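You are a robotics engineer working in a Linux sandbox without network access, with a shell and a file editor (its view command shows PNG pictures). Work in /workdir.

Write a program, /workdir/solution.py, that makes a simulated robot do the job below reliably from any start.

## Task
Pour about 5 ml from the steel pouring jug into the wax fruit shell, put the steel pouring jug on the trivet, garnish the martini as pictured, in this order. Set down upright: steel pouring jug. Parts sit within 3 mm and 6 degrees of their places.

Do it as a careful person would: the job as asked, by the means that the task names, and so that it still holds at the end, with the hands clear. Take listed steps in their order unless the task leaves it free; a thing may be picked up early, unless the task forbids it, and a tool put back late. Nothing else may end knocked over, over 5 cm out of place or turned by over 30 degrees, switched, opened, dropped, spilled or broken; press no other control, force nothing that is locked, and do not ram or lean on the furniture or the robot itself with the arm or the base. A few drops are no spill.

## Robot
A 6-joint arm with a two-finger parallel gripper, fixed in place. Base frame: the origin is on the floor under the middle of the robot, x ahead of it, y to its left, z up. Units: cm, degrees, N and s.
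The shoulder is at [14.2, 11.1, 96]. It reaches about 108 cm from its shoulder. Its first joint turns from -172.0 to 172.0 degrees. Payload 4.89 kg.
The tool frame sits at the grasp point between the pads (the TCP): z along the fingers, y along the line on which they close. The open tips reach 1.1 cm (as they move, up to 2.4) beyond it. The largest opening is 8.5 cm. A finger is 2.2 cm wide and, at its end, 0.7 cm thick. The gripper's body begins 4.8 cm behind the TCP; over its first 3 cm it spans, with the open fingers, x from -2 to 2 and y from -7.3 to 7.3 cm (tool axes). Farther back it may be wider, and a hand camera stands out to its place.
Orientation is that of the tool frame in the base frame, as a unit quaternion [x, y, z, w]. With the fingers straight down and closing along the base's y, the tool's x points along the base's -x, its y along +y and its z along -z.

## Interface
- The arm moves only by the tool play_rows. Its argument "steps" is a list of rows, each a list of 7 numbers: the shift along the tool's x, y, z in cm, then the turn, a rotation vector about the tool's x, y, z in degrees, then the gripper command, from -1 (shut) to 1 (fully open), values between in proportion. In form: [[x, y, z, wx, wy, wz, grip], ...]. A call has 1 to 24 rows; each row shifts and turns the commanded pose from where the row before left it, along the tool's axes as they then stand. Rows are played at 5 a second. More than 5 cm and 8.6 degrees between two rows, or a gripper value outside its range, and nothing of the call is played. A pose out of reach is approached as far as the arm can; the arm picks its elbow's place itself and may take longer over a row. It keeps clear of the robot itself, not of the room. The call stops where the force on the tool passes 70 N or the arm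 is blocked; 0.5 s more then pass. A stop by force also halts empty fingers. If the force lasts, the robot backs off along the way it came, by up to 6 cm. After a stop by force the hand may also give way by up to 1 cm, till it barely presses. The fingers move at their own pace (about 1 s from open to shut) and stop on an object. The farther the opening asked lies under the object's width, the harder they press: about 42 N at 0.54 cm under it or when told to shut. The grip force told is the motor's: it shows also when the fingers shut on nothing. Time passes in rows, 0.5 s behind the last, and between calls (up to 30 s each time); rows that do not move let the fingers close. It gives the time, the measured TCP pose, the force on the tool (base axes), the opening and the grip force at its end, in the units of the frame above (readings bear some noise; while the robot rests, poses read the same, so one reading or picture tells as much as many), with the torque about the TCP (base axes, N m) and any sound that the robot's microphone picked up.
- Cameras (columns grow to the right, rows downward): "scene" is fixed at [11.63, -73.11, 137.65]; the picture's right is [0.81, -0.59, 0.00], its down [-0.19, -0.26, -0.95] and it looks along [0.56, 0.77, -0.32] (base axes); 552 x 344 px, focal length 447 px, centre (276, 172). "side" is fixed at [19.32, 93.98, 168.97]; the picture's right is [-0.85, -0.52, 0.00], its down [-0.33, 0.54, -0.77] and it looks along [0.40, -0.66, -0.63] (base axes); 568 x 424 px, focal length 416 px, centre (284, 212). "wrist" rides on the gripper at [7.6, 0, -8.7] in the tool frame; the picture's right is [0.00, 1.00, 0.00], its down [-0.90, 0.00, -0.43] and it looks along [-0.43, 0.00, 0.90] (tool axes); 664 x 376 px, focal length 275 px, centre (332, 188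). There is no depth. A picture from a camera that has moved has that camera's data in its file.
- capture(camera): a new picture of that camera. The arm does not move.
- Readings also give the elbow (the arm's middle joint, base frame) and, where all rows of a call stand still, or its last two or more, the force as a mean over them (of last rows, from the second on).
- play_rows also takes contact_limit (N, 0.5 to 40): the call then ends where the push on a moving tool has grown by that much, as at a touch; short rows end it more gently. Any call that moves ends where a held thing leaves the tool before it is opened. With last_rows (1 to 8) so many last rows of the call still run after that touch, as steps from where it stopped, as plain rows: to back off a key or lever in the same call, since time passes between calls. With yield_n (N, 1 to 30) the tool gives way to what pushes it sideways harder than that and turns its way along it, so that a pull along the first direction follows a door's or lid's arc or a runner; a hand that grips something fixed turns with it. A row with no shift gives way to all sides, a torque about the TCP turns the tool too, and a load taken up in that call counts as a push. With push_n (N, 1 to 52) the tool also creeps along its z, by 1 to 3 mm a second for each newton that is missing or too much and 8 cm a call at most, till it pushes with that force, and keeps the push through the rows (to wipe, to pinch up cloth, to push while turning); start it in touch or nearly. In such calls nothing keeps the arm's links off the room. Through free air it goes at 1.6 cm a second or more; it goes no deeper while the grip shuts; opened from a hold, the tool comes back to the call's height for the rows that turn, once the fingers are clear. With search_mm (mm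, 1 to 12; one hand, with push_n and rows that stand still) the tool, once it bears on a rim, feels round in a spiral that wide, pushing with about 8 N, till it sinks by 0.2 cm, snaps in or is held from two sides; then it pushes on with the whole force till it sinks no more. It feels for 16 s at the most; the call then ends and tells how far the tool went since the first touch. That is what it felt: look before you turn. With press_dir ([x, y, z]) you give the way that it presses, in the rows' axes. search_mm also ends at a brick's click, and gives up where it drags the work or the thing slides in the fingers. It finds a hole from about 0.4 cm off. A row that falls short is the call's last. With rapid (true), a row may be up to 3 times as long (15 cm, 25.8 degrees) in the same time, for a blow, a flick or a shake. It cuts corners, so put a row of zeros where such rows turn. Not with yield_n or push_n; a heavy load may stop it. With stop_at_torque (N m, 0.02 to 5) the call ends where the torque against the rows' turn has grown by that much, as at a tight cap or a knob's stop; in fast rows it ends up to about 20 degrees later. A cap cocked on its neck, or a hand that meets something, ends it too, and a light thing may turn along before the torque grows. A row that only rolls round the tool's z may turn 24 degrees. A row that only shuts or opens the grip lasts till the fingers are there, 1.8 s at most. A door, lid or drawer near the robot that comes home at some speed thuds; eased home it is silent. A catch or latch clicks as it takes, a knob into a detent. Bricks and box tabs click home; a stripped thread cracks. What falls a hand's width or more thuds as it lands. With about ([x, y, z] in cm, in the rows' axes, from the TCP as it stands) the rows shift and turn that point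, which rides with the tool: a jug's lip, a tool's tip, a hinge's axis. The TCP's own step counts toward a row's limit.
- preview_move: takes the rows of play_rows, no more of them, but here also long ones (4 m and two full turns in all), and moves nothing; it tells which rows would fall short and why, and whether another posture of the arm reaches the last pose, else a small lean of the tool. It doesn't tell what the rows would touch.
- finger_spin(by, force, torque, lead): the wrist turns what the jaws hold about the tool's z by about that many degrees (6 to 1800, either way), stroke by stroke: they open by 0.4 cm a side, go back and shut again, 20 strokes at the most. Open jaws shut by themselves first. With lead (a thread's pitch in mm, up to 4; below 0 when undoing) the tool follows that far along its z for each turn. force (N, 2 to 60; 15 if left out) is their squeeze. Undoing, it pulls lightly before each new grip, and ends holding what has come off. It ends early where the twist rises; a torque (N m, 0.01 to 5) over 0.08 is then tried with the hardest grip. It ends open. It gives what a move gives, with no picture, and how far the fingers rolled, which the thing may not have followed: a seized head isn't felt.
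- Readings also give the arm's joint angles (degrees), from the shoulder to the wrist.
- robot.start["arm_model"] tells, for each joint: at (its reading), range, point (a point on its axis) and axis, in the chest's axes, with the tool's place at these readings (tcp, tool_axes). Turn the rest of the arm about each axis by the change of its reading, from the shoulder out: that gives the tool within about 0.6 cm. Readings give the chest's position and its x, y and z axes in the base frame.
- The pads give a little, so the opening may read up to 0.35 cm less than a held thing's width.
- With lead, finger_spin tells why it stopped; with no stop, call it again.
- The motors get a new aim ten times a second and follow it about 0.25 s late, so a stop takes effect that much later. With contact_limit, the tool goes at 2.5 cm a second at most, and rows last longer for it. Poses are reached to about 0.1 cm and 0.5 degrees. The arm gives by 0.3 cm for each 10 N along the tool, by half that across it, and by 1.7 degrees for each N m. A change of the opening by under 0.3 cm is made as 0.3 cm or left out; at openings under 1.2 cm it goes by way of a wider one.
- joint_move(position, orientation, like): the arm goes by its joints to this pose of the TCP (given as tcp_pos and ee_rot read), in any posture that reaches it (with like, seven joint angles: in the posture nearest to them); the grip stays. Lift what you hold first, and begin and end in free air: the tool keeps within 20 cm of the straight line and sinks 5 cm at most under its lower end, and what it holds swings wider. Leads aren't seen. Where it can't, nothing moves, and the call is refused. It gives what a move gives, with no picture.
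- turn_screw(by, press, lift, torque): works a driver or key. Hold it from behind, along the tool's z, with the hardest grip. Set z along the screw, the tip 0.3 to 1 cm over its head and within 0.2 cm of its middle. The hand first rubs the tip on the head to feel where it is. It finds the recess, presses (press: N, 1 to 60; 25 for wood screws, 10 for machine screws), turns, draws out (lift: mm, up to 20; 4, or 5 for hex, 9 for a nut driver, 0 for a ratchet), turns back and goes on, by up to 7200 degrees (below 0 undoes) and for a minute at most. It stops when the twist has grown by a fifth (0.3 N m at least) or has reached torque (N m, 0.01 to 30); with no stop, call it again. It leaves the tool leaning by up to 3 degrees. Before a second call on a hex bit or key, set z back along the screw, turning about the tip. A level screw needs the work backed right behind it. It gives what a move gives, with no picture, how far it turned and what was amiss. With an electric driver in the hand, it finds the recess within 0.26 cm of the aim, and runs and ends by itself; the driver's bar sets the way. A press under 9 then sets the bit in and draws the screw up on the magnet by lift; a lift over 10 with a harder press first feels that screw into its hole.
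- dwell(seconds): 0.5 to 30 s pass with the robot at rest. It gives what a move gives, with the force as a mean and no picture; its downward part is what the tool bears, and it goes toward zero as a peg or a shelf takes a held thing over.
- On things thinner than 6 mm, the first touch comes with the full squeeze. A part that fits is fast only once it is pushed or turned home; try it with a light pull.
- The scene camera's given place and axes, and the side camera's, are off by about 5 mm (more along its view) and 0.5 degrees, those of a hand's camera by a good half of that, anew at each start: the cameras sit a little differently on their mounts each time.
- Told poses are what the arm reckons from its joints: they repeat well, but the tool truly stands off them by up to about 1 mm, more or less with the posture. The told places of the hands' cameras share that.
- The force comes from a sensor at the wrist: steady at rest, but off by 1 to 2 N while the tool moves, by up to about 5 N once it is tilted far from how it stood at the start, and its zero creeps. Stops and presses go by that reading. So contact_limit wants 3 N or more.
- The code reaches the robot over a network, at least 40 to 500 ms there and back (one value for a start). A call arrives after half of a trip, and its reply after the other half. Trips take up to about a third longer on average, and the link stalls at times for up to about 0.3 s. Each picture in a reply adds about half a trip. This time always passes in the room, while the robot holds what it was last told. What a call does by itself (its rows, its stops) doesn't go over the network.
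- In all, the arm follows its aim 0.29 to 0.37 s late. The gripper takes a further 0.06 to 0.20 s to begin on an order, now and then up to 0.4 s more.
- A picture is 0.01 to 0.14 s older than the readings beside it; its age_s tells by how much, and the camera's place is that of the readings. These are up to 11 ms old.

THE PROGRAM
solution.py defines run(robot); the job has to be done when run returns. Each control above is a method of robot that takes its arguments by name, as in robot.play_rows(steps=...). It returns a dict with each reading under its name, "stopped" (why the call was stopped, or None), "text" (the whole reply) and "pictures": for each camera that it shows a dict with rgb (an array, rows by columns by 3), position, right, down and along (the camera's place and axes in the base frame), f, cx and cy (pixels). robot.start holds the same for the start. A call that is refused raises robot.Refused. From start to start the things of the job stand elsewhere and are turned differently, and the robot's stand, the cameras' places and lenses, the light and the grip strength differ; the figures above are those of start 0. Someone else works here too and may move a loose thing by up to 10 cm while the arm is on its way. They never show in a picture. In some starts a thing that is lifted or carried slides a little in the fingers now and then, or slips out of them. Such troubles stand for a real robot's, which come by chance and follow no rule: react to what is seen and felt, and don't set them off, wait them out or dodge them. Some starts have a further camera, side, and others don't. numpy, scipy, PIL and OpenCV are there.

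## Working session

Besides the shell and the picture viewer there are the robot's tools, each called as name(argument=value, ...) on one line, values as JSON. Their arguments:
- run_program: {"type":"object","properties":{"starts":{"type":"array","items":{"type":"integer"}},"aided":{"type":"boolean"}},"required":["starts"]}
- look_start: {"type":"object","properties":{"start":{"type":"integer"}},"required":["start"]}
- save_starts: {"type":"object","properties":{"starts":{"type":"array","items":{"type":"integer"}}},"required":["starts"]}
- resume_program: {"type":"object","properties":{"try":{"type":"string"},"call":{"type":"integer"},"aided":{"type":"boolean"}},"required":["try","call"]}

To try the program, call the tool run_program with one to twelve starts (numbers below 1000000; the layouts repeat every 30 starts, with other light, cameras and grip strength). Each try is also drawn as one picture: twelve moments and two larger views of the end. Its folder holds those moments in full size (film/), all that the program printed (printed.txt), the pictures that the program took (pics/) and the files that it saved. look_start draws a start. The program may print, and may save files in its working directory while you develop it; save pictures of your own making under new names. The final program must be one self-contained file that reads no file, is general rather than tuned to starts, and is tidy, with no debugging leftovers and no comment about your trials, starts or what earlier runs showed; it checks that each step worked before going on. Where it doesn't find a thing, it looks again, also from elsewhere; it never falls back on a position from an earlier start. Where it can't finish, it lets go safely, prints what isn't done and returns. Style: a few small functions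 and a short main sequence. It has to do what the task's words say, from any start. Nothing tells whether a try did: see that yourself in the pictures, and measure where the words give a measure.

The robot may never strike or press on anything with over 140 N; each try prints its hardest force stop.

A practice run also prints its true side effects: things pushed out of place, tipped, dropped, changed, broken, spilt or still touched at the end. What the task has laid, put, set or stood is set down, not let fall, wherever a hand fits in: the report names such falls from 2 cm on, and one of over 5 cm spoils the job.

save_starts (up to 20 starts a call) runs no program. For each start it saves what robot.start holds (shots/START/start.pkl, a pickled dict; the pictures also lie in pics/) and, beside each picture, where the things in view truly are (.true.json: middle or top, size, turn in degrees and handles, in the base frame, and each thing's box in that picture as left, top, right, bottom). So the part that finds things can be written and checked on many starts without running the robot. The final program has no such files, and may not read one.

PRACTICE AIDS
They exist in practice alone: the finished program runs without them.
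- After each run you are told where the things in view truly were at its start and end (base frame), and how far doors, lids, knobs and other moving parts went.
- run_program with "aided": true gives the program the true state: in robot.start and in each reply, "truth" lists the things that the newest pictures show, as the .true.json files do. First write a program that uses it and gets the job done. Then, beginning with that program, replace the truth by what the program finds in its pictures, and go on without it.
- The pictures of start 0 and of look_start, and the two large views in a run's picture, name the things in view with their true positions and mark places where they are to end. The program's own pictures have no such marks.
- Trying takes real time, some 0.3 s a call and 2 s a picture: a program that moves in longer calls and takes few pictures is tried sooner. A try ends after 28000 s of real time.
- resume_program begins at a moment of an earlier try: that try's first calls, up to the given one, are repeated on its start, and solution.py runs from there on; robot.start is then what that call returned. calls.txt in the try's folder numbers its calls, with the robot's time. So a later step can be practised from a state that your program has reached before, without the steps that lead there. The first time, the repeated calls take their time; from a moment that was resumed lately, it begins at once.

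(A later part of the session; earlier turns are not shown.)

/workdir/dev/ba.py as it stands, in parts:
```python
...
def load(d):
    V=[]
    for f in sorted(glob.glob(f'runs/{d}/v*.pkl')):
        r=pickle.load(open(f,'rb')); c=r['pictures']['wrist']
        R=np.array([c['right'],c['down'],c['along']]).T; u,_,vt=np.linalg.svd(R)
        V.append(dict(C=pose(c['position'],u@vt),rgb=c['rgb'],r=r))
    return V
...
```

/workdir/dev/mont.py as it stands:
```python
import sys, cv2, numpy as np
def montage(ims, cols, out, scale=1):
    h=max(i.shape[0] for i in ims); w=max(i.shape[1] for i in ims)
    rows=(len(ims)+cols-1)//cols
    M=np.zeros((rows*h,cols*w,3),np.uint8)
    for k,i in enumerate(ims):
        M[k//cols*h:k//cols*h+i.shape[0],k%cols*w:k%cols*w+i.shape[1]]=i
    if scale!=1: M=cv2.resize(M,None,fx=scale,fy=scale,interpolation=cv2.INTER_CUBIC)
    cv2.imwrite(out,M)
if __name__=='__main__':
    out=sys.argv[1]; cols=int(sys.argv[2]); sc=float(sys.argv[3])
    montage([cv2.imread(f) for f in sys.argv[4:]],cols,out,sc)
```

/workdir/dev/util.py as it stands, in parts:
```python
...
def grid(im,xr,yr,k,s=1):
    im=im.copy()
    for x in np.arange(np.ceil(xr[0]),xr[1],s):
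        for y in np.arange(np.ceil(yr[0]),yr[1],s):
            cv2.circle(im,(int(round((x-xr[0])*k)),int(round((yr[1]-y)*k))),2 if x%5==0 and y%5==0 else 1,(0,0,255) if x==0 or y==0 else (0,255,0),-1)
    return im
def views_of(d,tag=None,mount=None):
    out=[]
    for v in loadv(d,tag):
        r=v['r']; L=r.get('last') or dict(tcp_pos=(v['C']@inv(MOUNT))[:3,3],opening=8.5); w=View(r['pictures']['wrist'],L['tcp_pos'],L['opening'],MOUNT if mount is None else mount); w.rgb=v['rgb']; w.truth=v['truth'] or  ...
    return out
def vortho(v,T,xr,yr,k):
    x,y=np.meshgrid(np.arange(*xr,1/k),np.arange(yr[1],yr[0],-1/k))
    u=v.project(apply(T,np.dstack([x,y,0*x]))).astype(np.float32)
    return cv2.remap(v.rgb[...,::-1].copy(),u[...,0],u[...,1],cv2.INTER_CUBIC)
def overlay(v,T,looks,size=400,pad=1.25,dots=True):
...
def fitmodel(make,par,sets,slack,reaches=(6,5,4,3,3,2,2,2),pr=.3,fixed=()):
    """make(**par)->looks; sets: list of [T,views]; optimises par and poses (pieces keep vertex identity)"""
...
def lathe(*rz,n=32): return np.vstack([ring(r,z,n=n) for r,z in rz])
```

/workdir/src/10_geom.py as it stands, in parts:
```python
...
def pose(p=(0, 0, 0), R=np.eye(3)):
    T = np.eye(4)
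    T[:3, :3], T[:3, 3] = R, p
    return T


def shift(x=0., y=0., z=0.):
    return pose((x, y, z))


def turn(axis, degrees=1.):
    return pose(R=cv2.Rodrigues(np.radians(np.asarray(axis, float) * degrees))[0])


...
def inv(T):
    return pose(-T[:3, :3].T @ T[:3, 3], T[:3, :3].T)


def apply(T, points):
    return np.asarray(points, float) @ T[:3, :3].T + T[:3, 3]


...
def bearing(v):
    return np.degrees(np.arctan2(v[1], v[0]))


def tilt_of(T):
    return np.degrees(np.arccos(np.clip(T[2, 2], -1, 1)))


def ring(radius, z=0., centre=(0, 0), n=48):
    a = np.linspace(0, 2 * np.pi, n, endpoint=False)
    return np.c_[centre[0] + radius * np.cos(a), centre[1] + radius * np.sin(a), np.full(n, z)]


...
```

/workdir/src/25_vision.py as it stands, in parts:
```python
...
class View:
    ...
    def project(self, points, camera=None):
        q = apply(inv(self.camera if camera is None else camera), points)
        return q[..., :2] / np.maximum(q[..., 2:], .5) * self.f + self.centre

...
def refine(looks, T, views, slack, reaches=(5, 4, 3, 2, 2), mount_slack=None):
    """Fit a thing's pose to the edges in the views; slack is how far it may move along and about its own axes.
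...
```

View /workdir/dev/m.png

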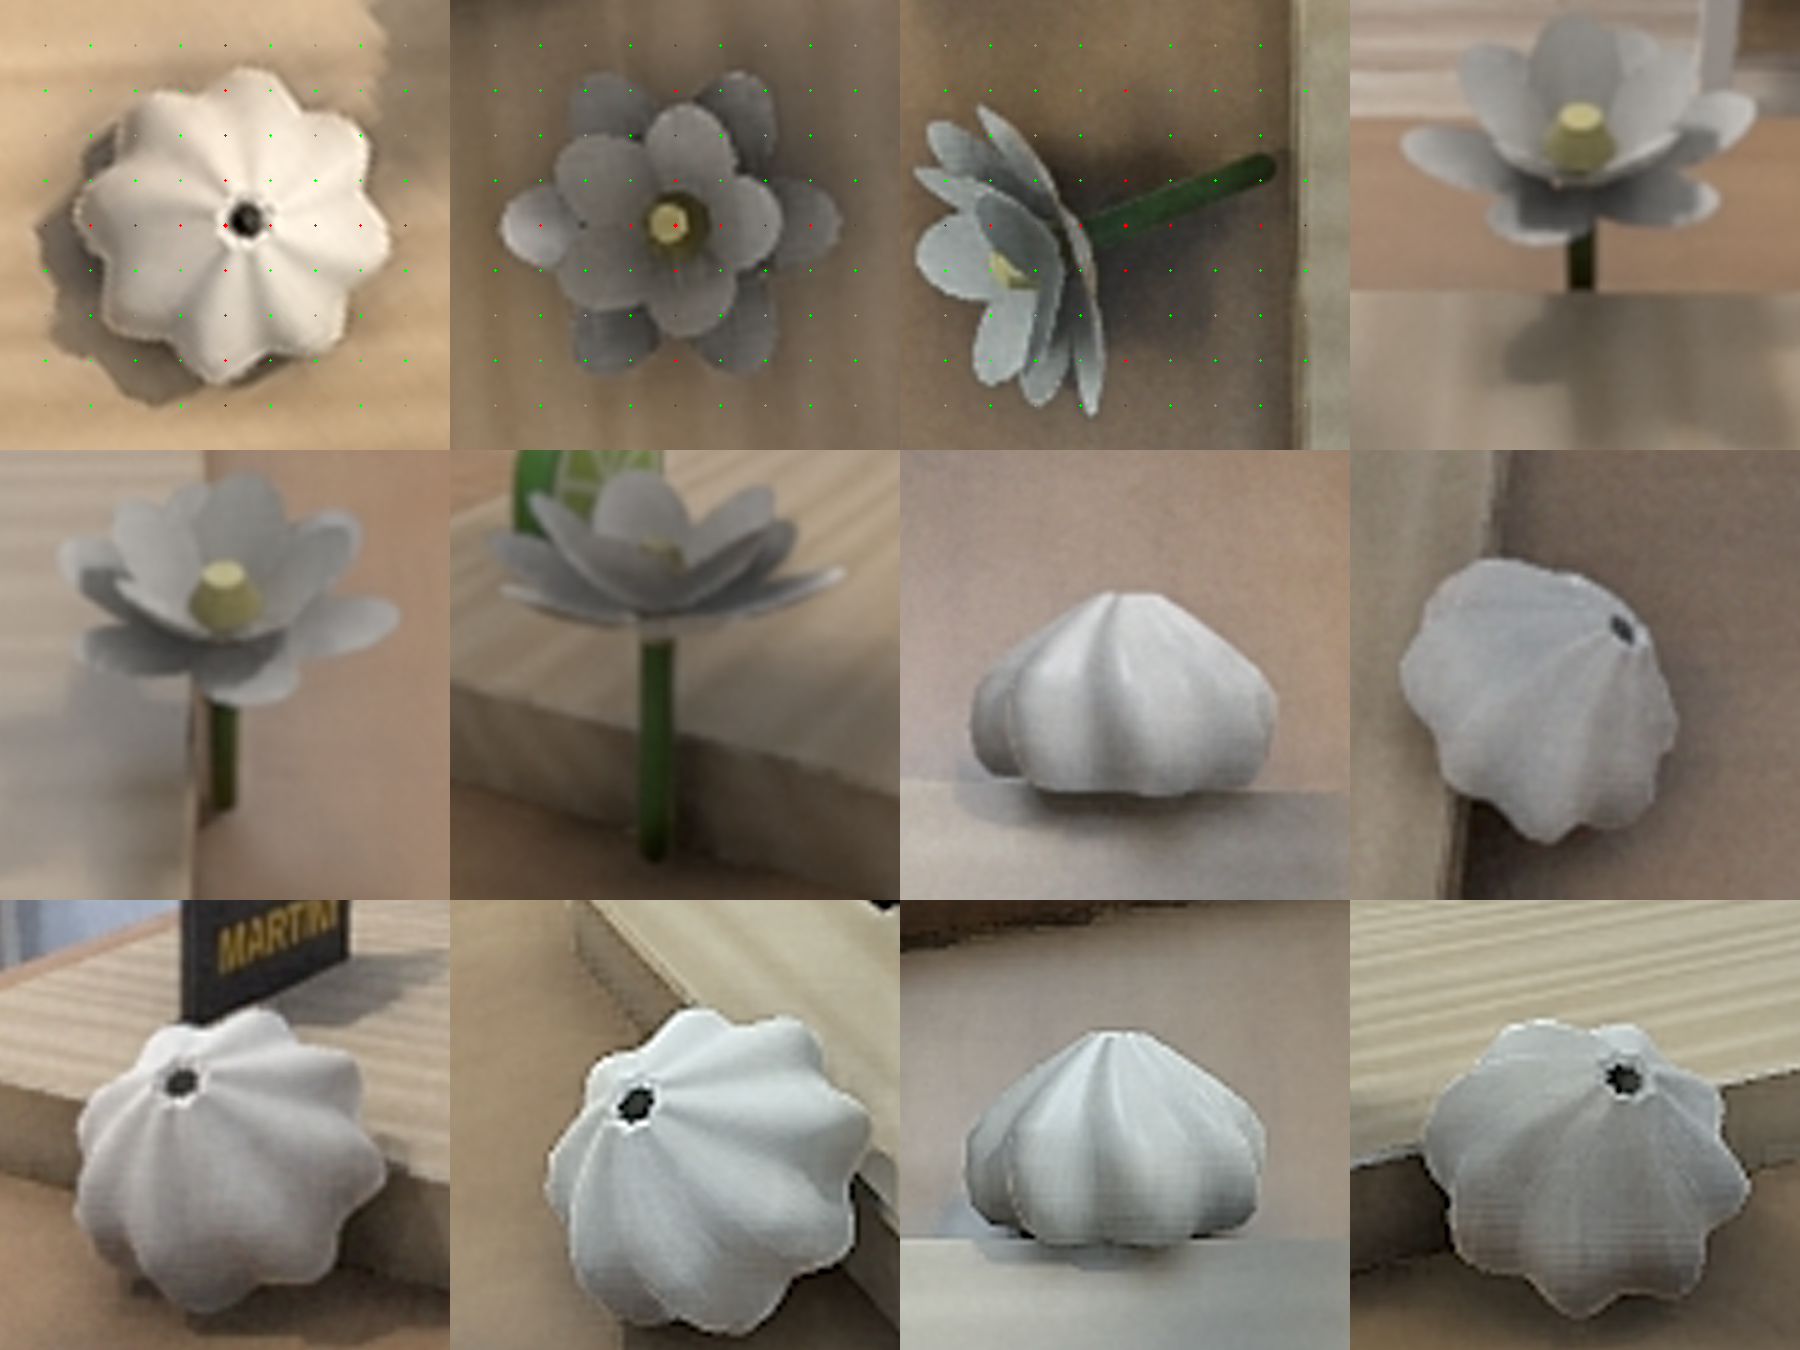

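```bash
cd /workdir && cat > dev/m7.py <<'E'
exec(open('dev/util.py').read())
mounts=pickle.load(open('dev/mounts.pkl','rb'))
def SWIRL(r0,r1,z1,r2,z2,r3,z3,val,mid,tw,rh,zh):
    lobe=np.array([[r*f*np.cos(np.radians(a)+tw*z),r*f*np.sin(np.radians(a)+tw*z),z] for r,z in ((r0,0),(r1,z1),(r2,z2),(r3,z3),(.3,2),(0,2),(0,0)) for a,f in ((-22.5,val),(-8,mid),(0,1),(8,mid),(22.5,val))])
    return [('pale',[apply(turn(Z,45*k),lobe) for k in range(8)]),('dark',[ring(rh,zh,n=12)])]
def petal(r0,z0,r1,z1,w,sag,a):
    t=np.linspace(0,2*np.pi,16,endpoint=False); s=(1+np.cos(t))/2
    return apply(turn(Z,a),np.c_[r0+(r1-r0)*s,w*np.sin(t),z0+(z1-z0)*s-sag*4*s*(1-s)])
def BLOSSOM(r1,z1,w,sag,ri,zi,wi,sagi,rs,rc,zc):
    return [('pale',[petal(.1,2.55,r1,z1,w,sag,60*k) for k in range(6)]+[petal(.1,2.7,ri,zi,wi,sagi,72*k) for k in range(5)]),('green',[lathe((rs*.6,0),(rs,.12),(rs,2.4),n=12)]),('yellow',[lathe((rc,3),(.18,zc),n=12)])]
def best(L,t,V,h,period,slack):
    out=[]
    for az in (range(0,360,30) if t['tilt']>5 else [0]):
        for yaw in period:
            T=pose(t['centre'])@turn(Z,az)@turn(Y,t['tilt'])@turn(Z,yaw+t['yaw']*(t['tilt']<5))@shift(z=-h/2)
            out.append(refine(L,T,V,slack,(6,4))[::-1])
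    out.sort(key=lambda e:-e[0]); T,s=refine(L,out[0][1],V,slack); print(s,tilt_of(T),apply(T,[0,0,h/2])-t['centre']); return T
ims=[]
SHADES['green']=(-.9,1.3,-.4)
n='wax cream swirl'; par=dict(r0=1.45,r1=1.65,z1=.35,r2=1.62,z2=.8,r3=1.1,z3=1.35,val=.85,mid=.96,tw=-.15,rh=.17,zh=1.95); S=[]
for d in mounts:
    V=[v for v in views_of(d,n,mounts[d]) if n in v.truth]; t=V[-1].truth[n]
    S.append([best(SWIRL(**par),t,V[:3],2,[0,15,30] if t['tilt']>5 else [0],[.2,.2,.2,8,8,15]),V])
par=fitmodel(SWIRL,par,S,[[.1,.1,.1,4,4,5] if tilt_of(T)>15 else [.1,.1,.1,1,1,.5] for T,V in S],(4,3,3,2,2),pr=.1)
for T,V in S: ims+=[overlay(v,T,SWIRL(**par),300,1.15) for v in (V+V)[:3]]
ims+=[ims[0]*0]*3
pickle.dump([T for T,V in S],open('dev/swirls.pkl','wb'))
n='wax jasmine blossom'; par=dict(r1=1.8,z1=3.15,w=.48,sag=.1,ri=1.28,zi=3.95,wi=.46,sagi=.15,rs=.17,rc=.35,zc=3.45); S=[]
for d in mounts:
    V=[v for v in views_of(d,n,mounts[d]) if n in v.truth]; t=V[-1].truth[n]
    T=best(BLOSSOM(**par),t,V[:3],4,[0,20,40] if t['tilt']>5 else [0],[.2,.2,.2,8,8,15])
    if t['tilt']>5: T=max((refine(BLOSSOM(**par),T@turn(Z,60*k),V,[.2,.2,.2,8,8,15]) for k in range(6)),key=lambda e:e[1])[0]
    S.append([T,V])
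par=fitmodel(BLOSSOM,par,S,[[.1,.1,.1,4,4,5] if tilt_of(T)>15 else [.1,.1,.1,2,2,.5] for T,V in S],(4,3,3,2,2),pr=.1)
for T,V in S: ims+=[overlay(v,T,BLOSSOM(**par),300,1.15) for v in (V+V)[:3]]
montage(ims,6,'dev/m.png',.9)
E
time python dev/m7.py
```

```text
0.43802893 29.926659277376686 [-0.041  0.07   0.007]
0.5961477 5.965671446293624 [-0.15   0.016  0.174]
0.3121393 3.154399717185996 [ 0.066  0.053 -0.009]
0.5261729 28.966667810371852 [-0.114  0.152  0.297]
0.5210662 25.91429644574238 [ 0.056 -0.014  0.234]
{'r0': 1.591, 'r1': 1.765, 'z1': 0.296, 'r2': 1.708, 'z2': 0.879, 'r3': 1.221, 'z3': 1.397, 'val': 0.83, 'mid': 0.956, 'tw': -0.228, 'rh': 0.172, 'zh': 1.902} support 0.71
    [-0.036  0.005  0.043  0.238  0.893 -6.707]
    [ 0.03   0.035 -0.037  0.11  -0.301  0.123]
    [-0.06  -0.011  0.055 -0.399  0.973 -0.35 ]
    [ 0.013  0.027 -0.167 -6.385  7.068  0.185]
    [ 0.027  0.053 -0.119  3.342  6.305  2.995]
0.42268234 66.61958767610317 [-0.152 -0.018  0.079]
0.5387493 3.514863673656275 [0.045 0.04  0.354]
0.27521977 1.192220205092839 [-0.026  0.028  0.232]
0.38376895 0.3562133654122973 [-0.071  0.12   0.292]
0.3184335 64.36175873446828 [-0.001 -0.043  0.001]
{'r1': 1.881, 'z1': 3.303, 'w': 0.559, 'sag': -0.011, 'ri': 1.27, 'zi': 3.881, 'wi': 0.547, 'sagi': 0.039, 'rs': 0.156, 'rc': 0.372, 'zc': 3.449} support 0.61
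    [ 0.002  0.03  -0.032  1.771  0.157 -2.947]
    [ 0.082 -0.089 -0.165 -1.425 -2.115  0.098]
    [ 0.086  0.055 -0.045  0.5   -0.975  1.137]
    [ 0.01  -0.001 -0.045  0.41   0.215  1.14 ]
    [-0.009  0.007 -0.025  0.502  0.219 -3.681]
real	0m9.944s
user	0m10.648s
sys	0m0.276s
```

View /workdir/dev/m.png

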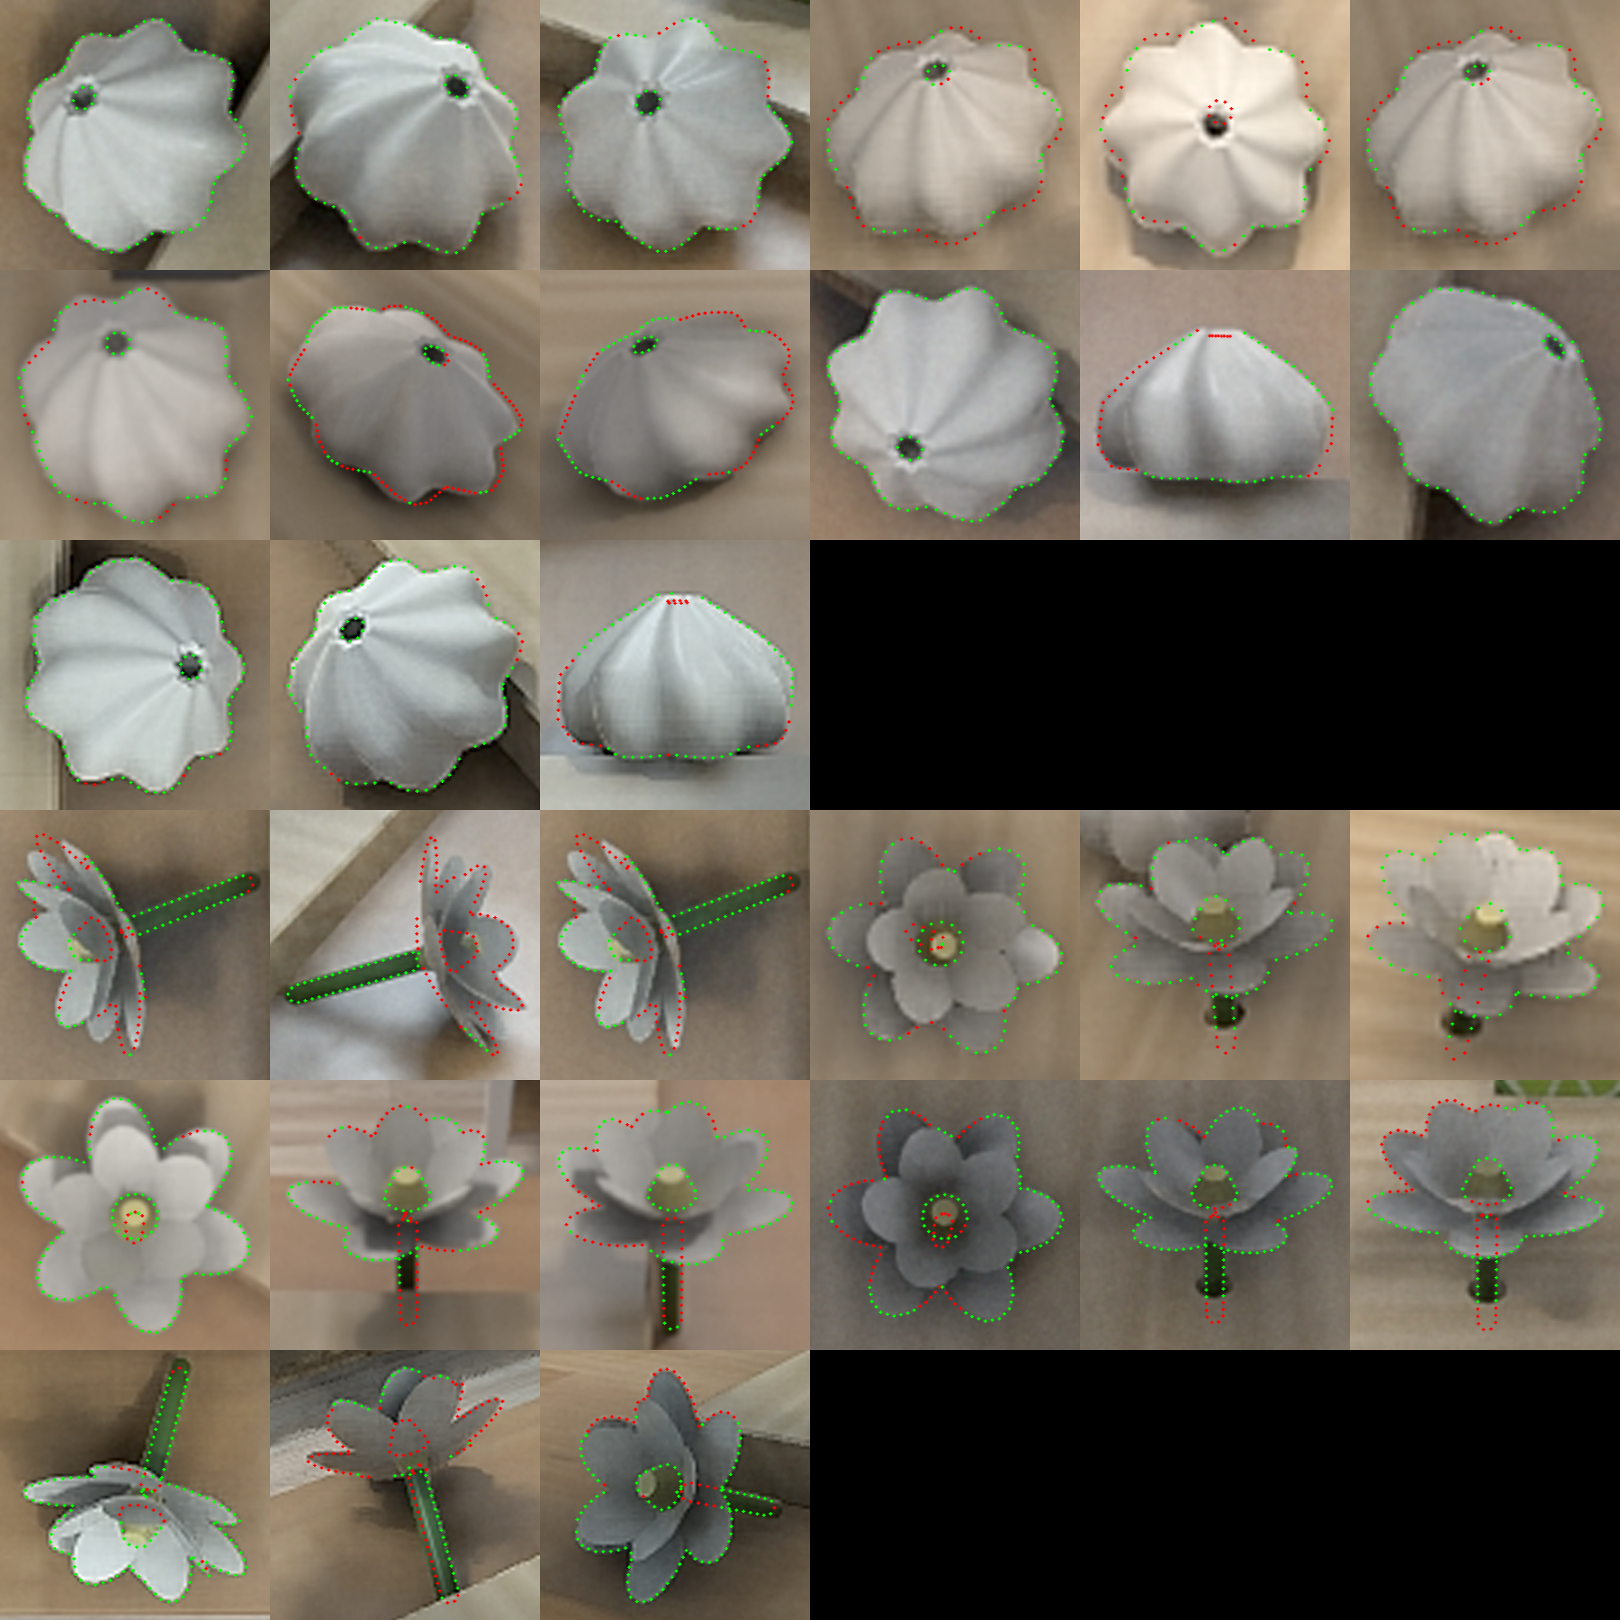

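```bash
cd /workdir && cat > dev/m8.py <<'E'
exec(open('dev/util.py').read())
mounts=pickle.load(open('dev/mounts.pkl','rb'))
ims=[];C=[]
for d in mounts:
  for v in views_of(d,None,mounts[d]):
    t=v.truth.get('martini candle')
    if not t or t['tilt']>5: continue
    c=np.array([*t['centre'][:2],91.4]); u=v.project(c+[[0,0,0],[0,0,17]]); dv=v.camera[:3,3]-(c+[0,0,7])
    if (u>20).all() and (u<[640,330]).all() and apply(inv(v.camera),c)[2]>0: C.append((np.degrees(np.arctan2(dv[2],np.hypot(*dv[:2])))+np.linalg.norm(dv),v,c,dv))
C.sort(key=lambda e:e[0])
for s,v,c,dv in C[:4]:
    print(s,dv)
    T=pose(c)@turn(Z,bearing(dv)+90)@turn(X,90)
    ims.append(grid(vortho(v,T,(-5.5,5.5),(-2,19),40),(-5.5,5.5),(-2,19),40))
montage(ims,4,'dev/m.png')
E
python dev/m8.py
```

```text
54.9075732274504 [-15.036 -27.286  12.233]
55.676900437680786 [-17.483   0.211  12.003]
56.71221829777082 [-17.773   0.224  12.451]
57.05019184319303 [-17.589  -0.264  12.526]
```

View /workdir/dev/m.png

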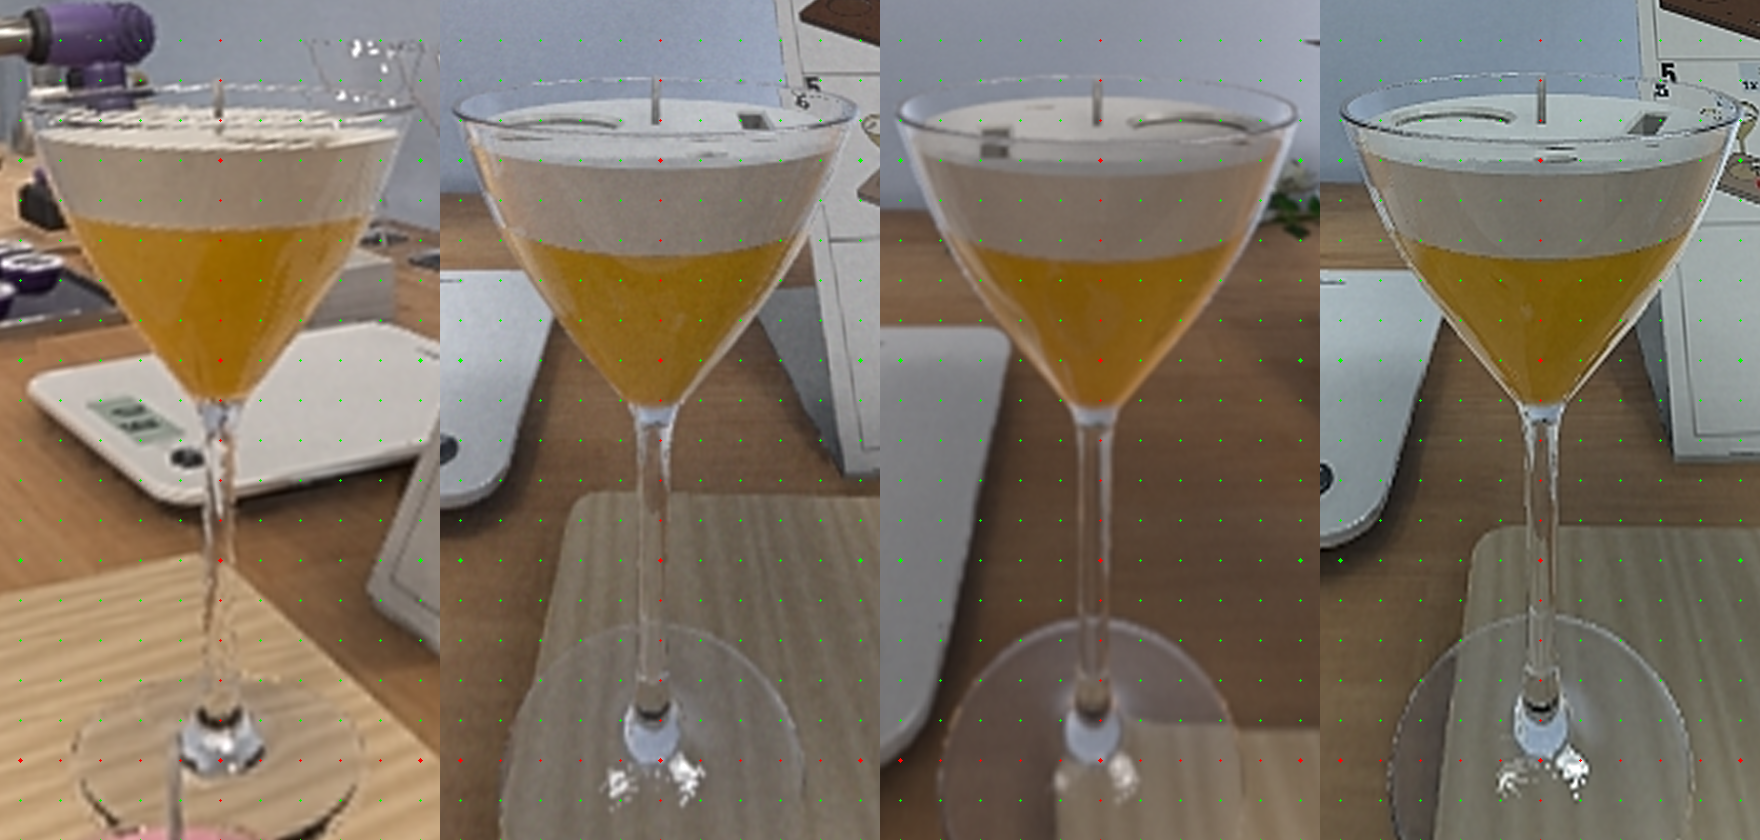

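```bash
cd /workdir && cat > dev/m9.py <<'E'
exec(open('dev/util.py').read())
mounts=pickle.load(open('dev/mounts.pkl','rb'))
def JUG(R,H,tip,zt,w,x1,z1,x2,z2,x3,z3):
    return [('steel',[np.vstack([ring(R,H),[[tip,.25,zt],[tip,-.25,zt]]])]),('±steel',[np.array([[x,y,z] for x,z in pr for y in (-w,w)]) for pr in (((-5.3,13.6),(x1,z1)),((x1,z1),(x2,z2)),((x2,z2),(x3,z3)))])]
par=dict(R=5.2,H=15.5,tip=6.05,zt=15.5,w=1.2,x1=-7.2,z1=14,x2=-8.9,z2=12.8,x3=-9.65,z3=10.5)
S=[];ims=[];n='steel pouring jug'
for d in ['007_start24','007_start19']:
    V=views_of(d,n,mounts[d]); t=V[0].truth[n]; print(t)
    S.append([pose([*t['centre'][:2],90])@turn(Z,t['yaw'])@shift(2.15),V])
par=fitmodel(JUG,par,S,[.2,.2,.02,0,0,.3])
for T,V in S: ims+=[overlay(v,T,JUG(**par),450,1.3) for v in V[:4]]
montage(ims,4,'dev/m.png')
E
python dev/m9.py
```

```text
{'name': 'steel pouring jug', 'centre': [52.4, -21.6, 97.8], 'size': [14.8, 10.4, 15.5], 'yaw': -9.0, 'tilt': 0, 'foot_top_z': [90.0, 105.5], 'handles': [[45.3, -20.4, 100.0]]}
{'name': 'steel pouring jug', 'centre': [58.2, -7.5, 97.8], 'size': [14.8, 10.4, 15.5], 'yaw': -166.0, 'tilt': 0, 'foot_top_z': [90.0, 105.5], 'handles': [[65.2, -5.8, 100.0]]}
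{'R': 5.211, 'H': 15.5, 'tip': 6.051, 'zt': 15.492, 'w': 1.193, 'x1': -7.448, 'z1': 14.275, 'x2': -8.863, 'z2': 13.009, 'x3': -9.409, 'z3': 11.022} support 0.59
    [ 0.028  0.071 -0.008 -0.     0.     0.131]
    [-0.059  0.038  0.014 -0.     0.     0.136]
```

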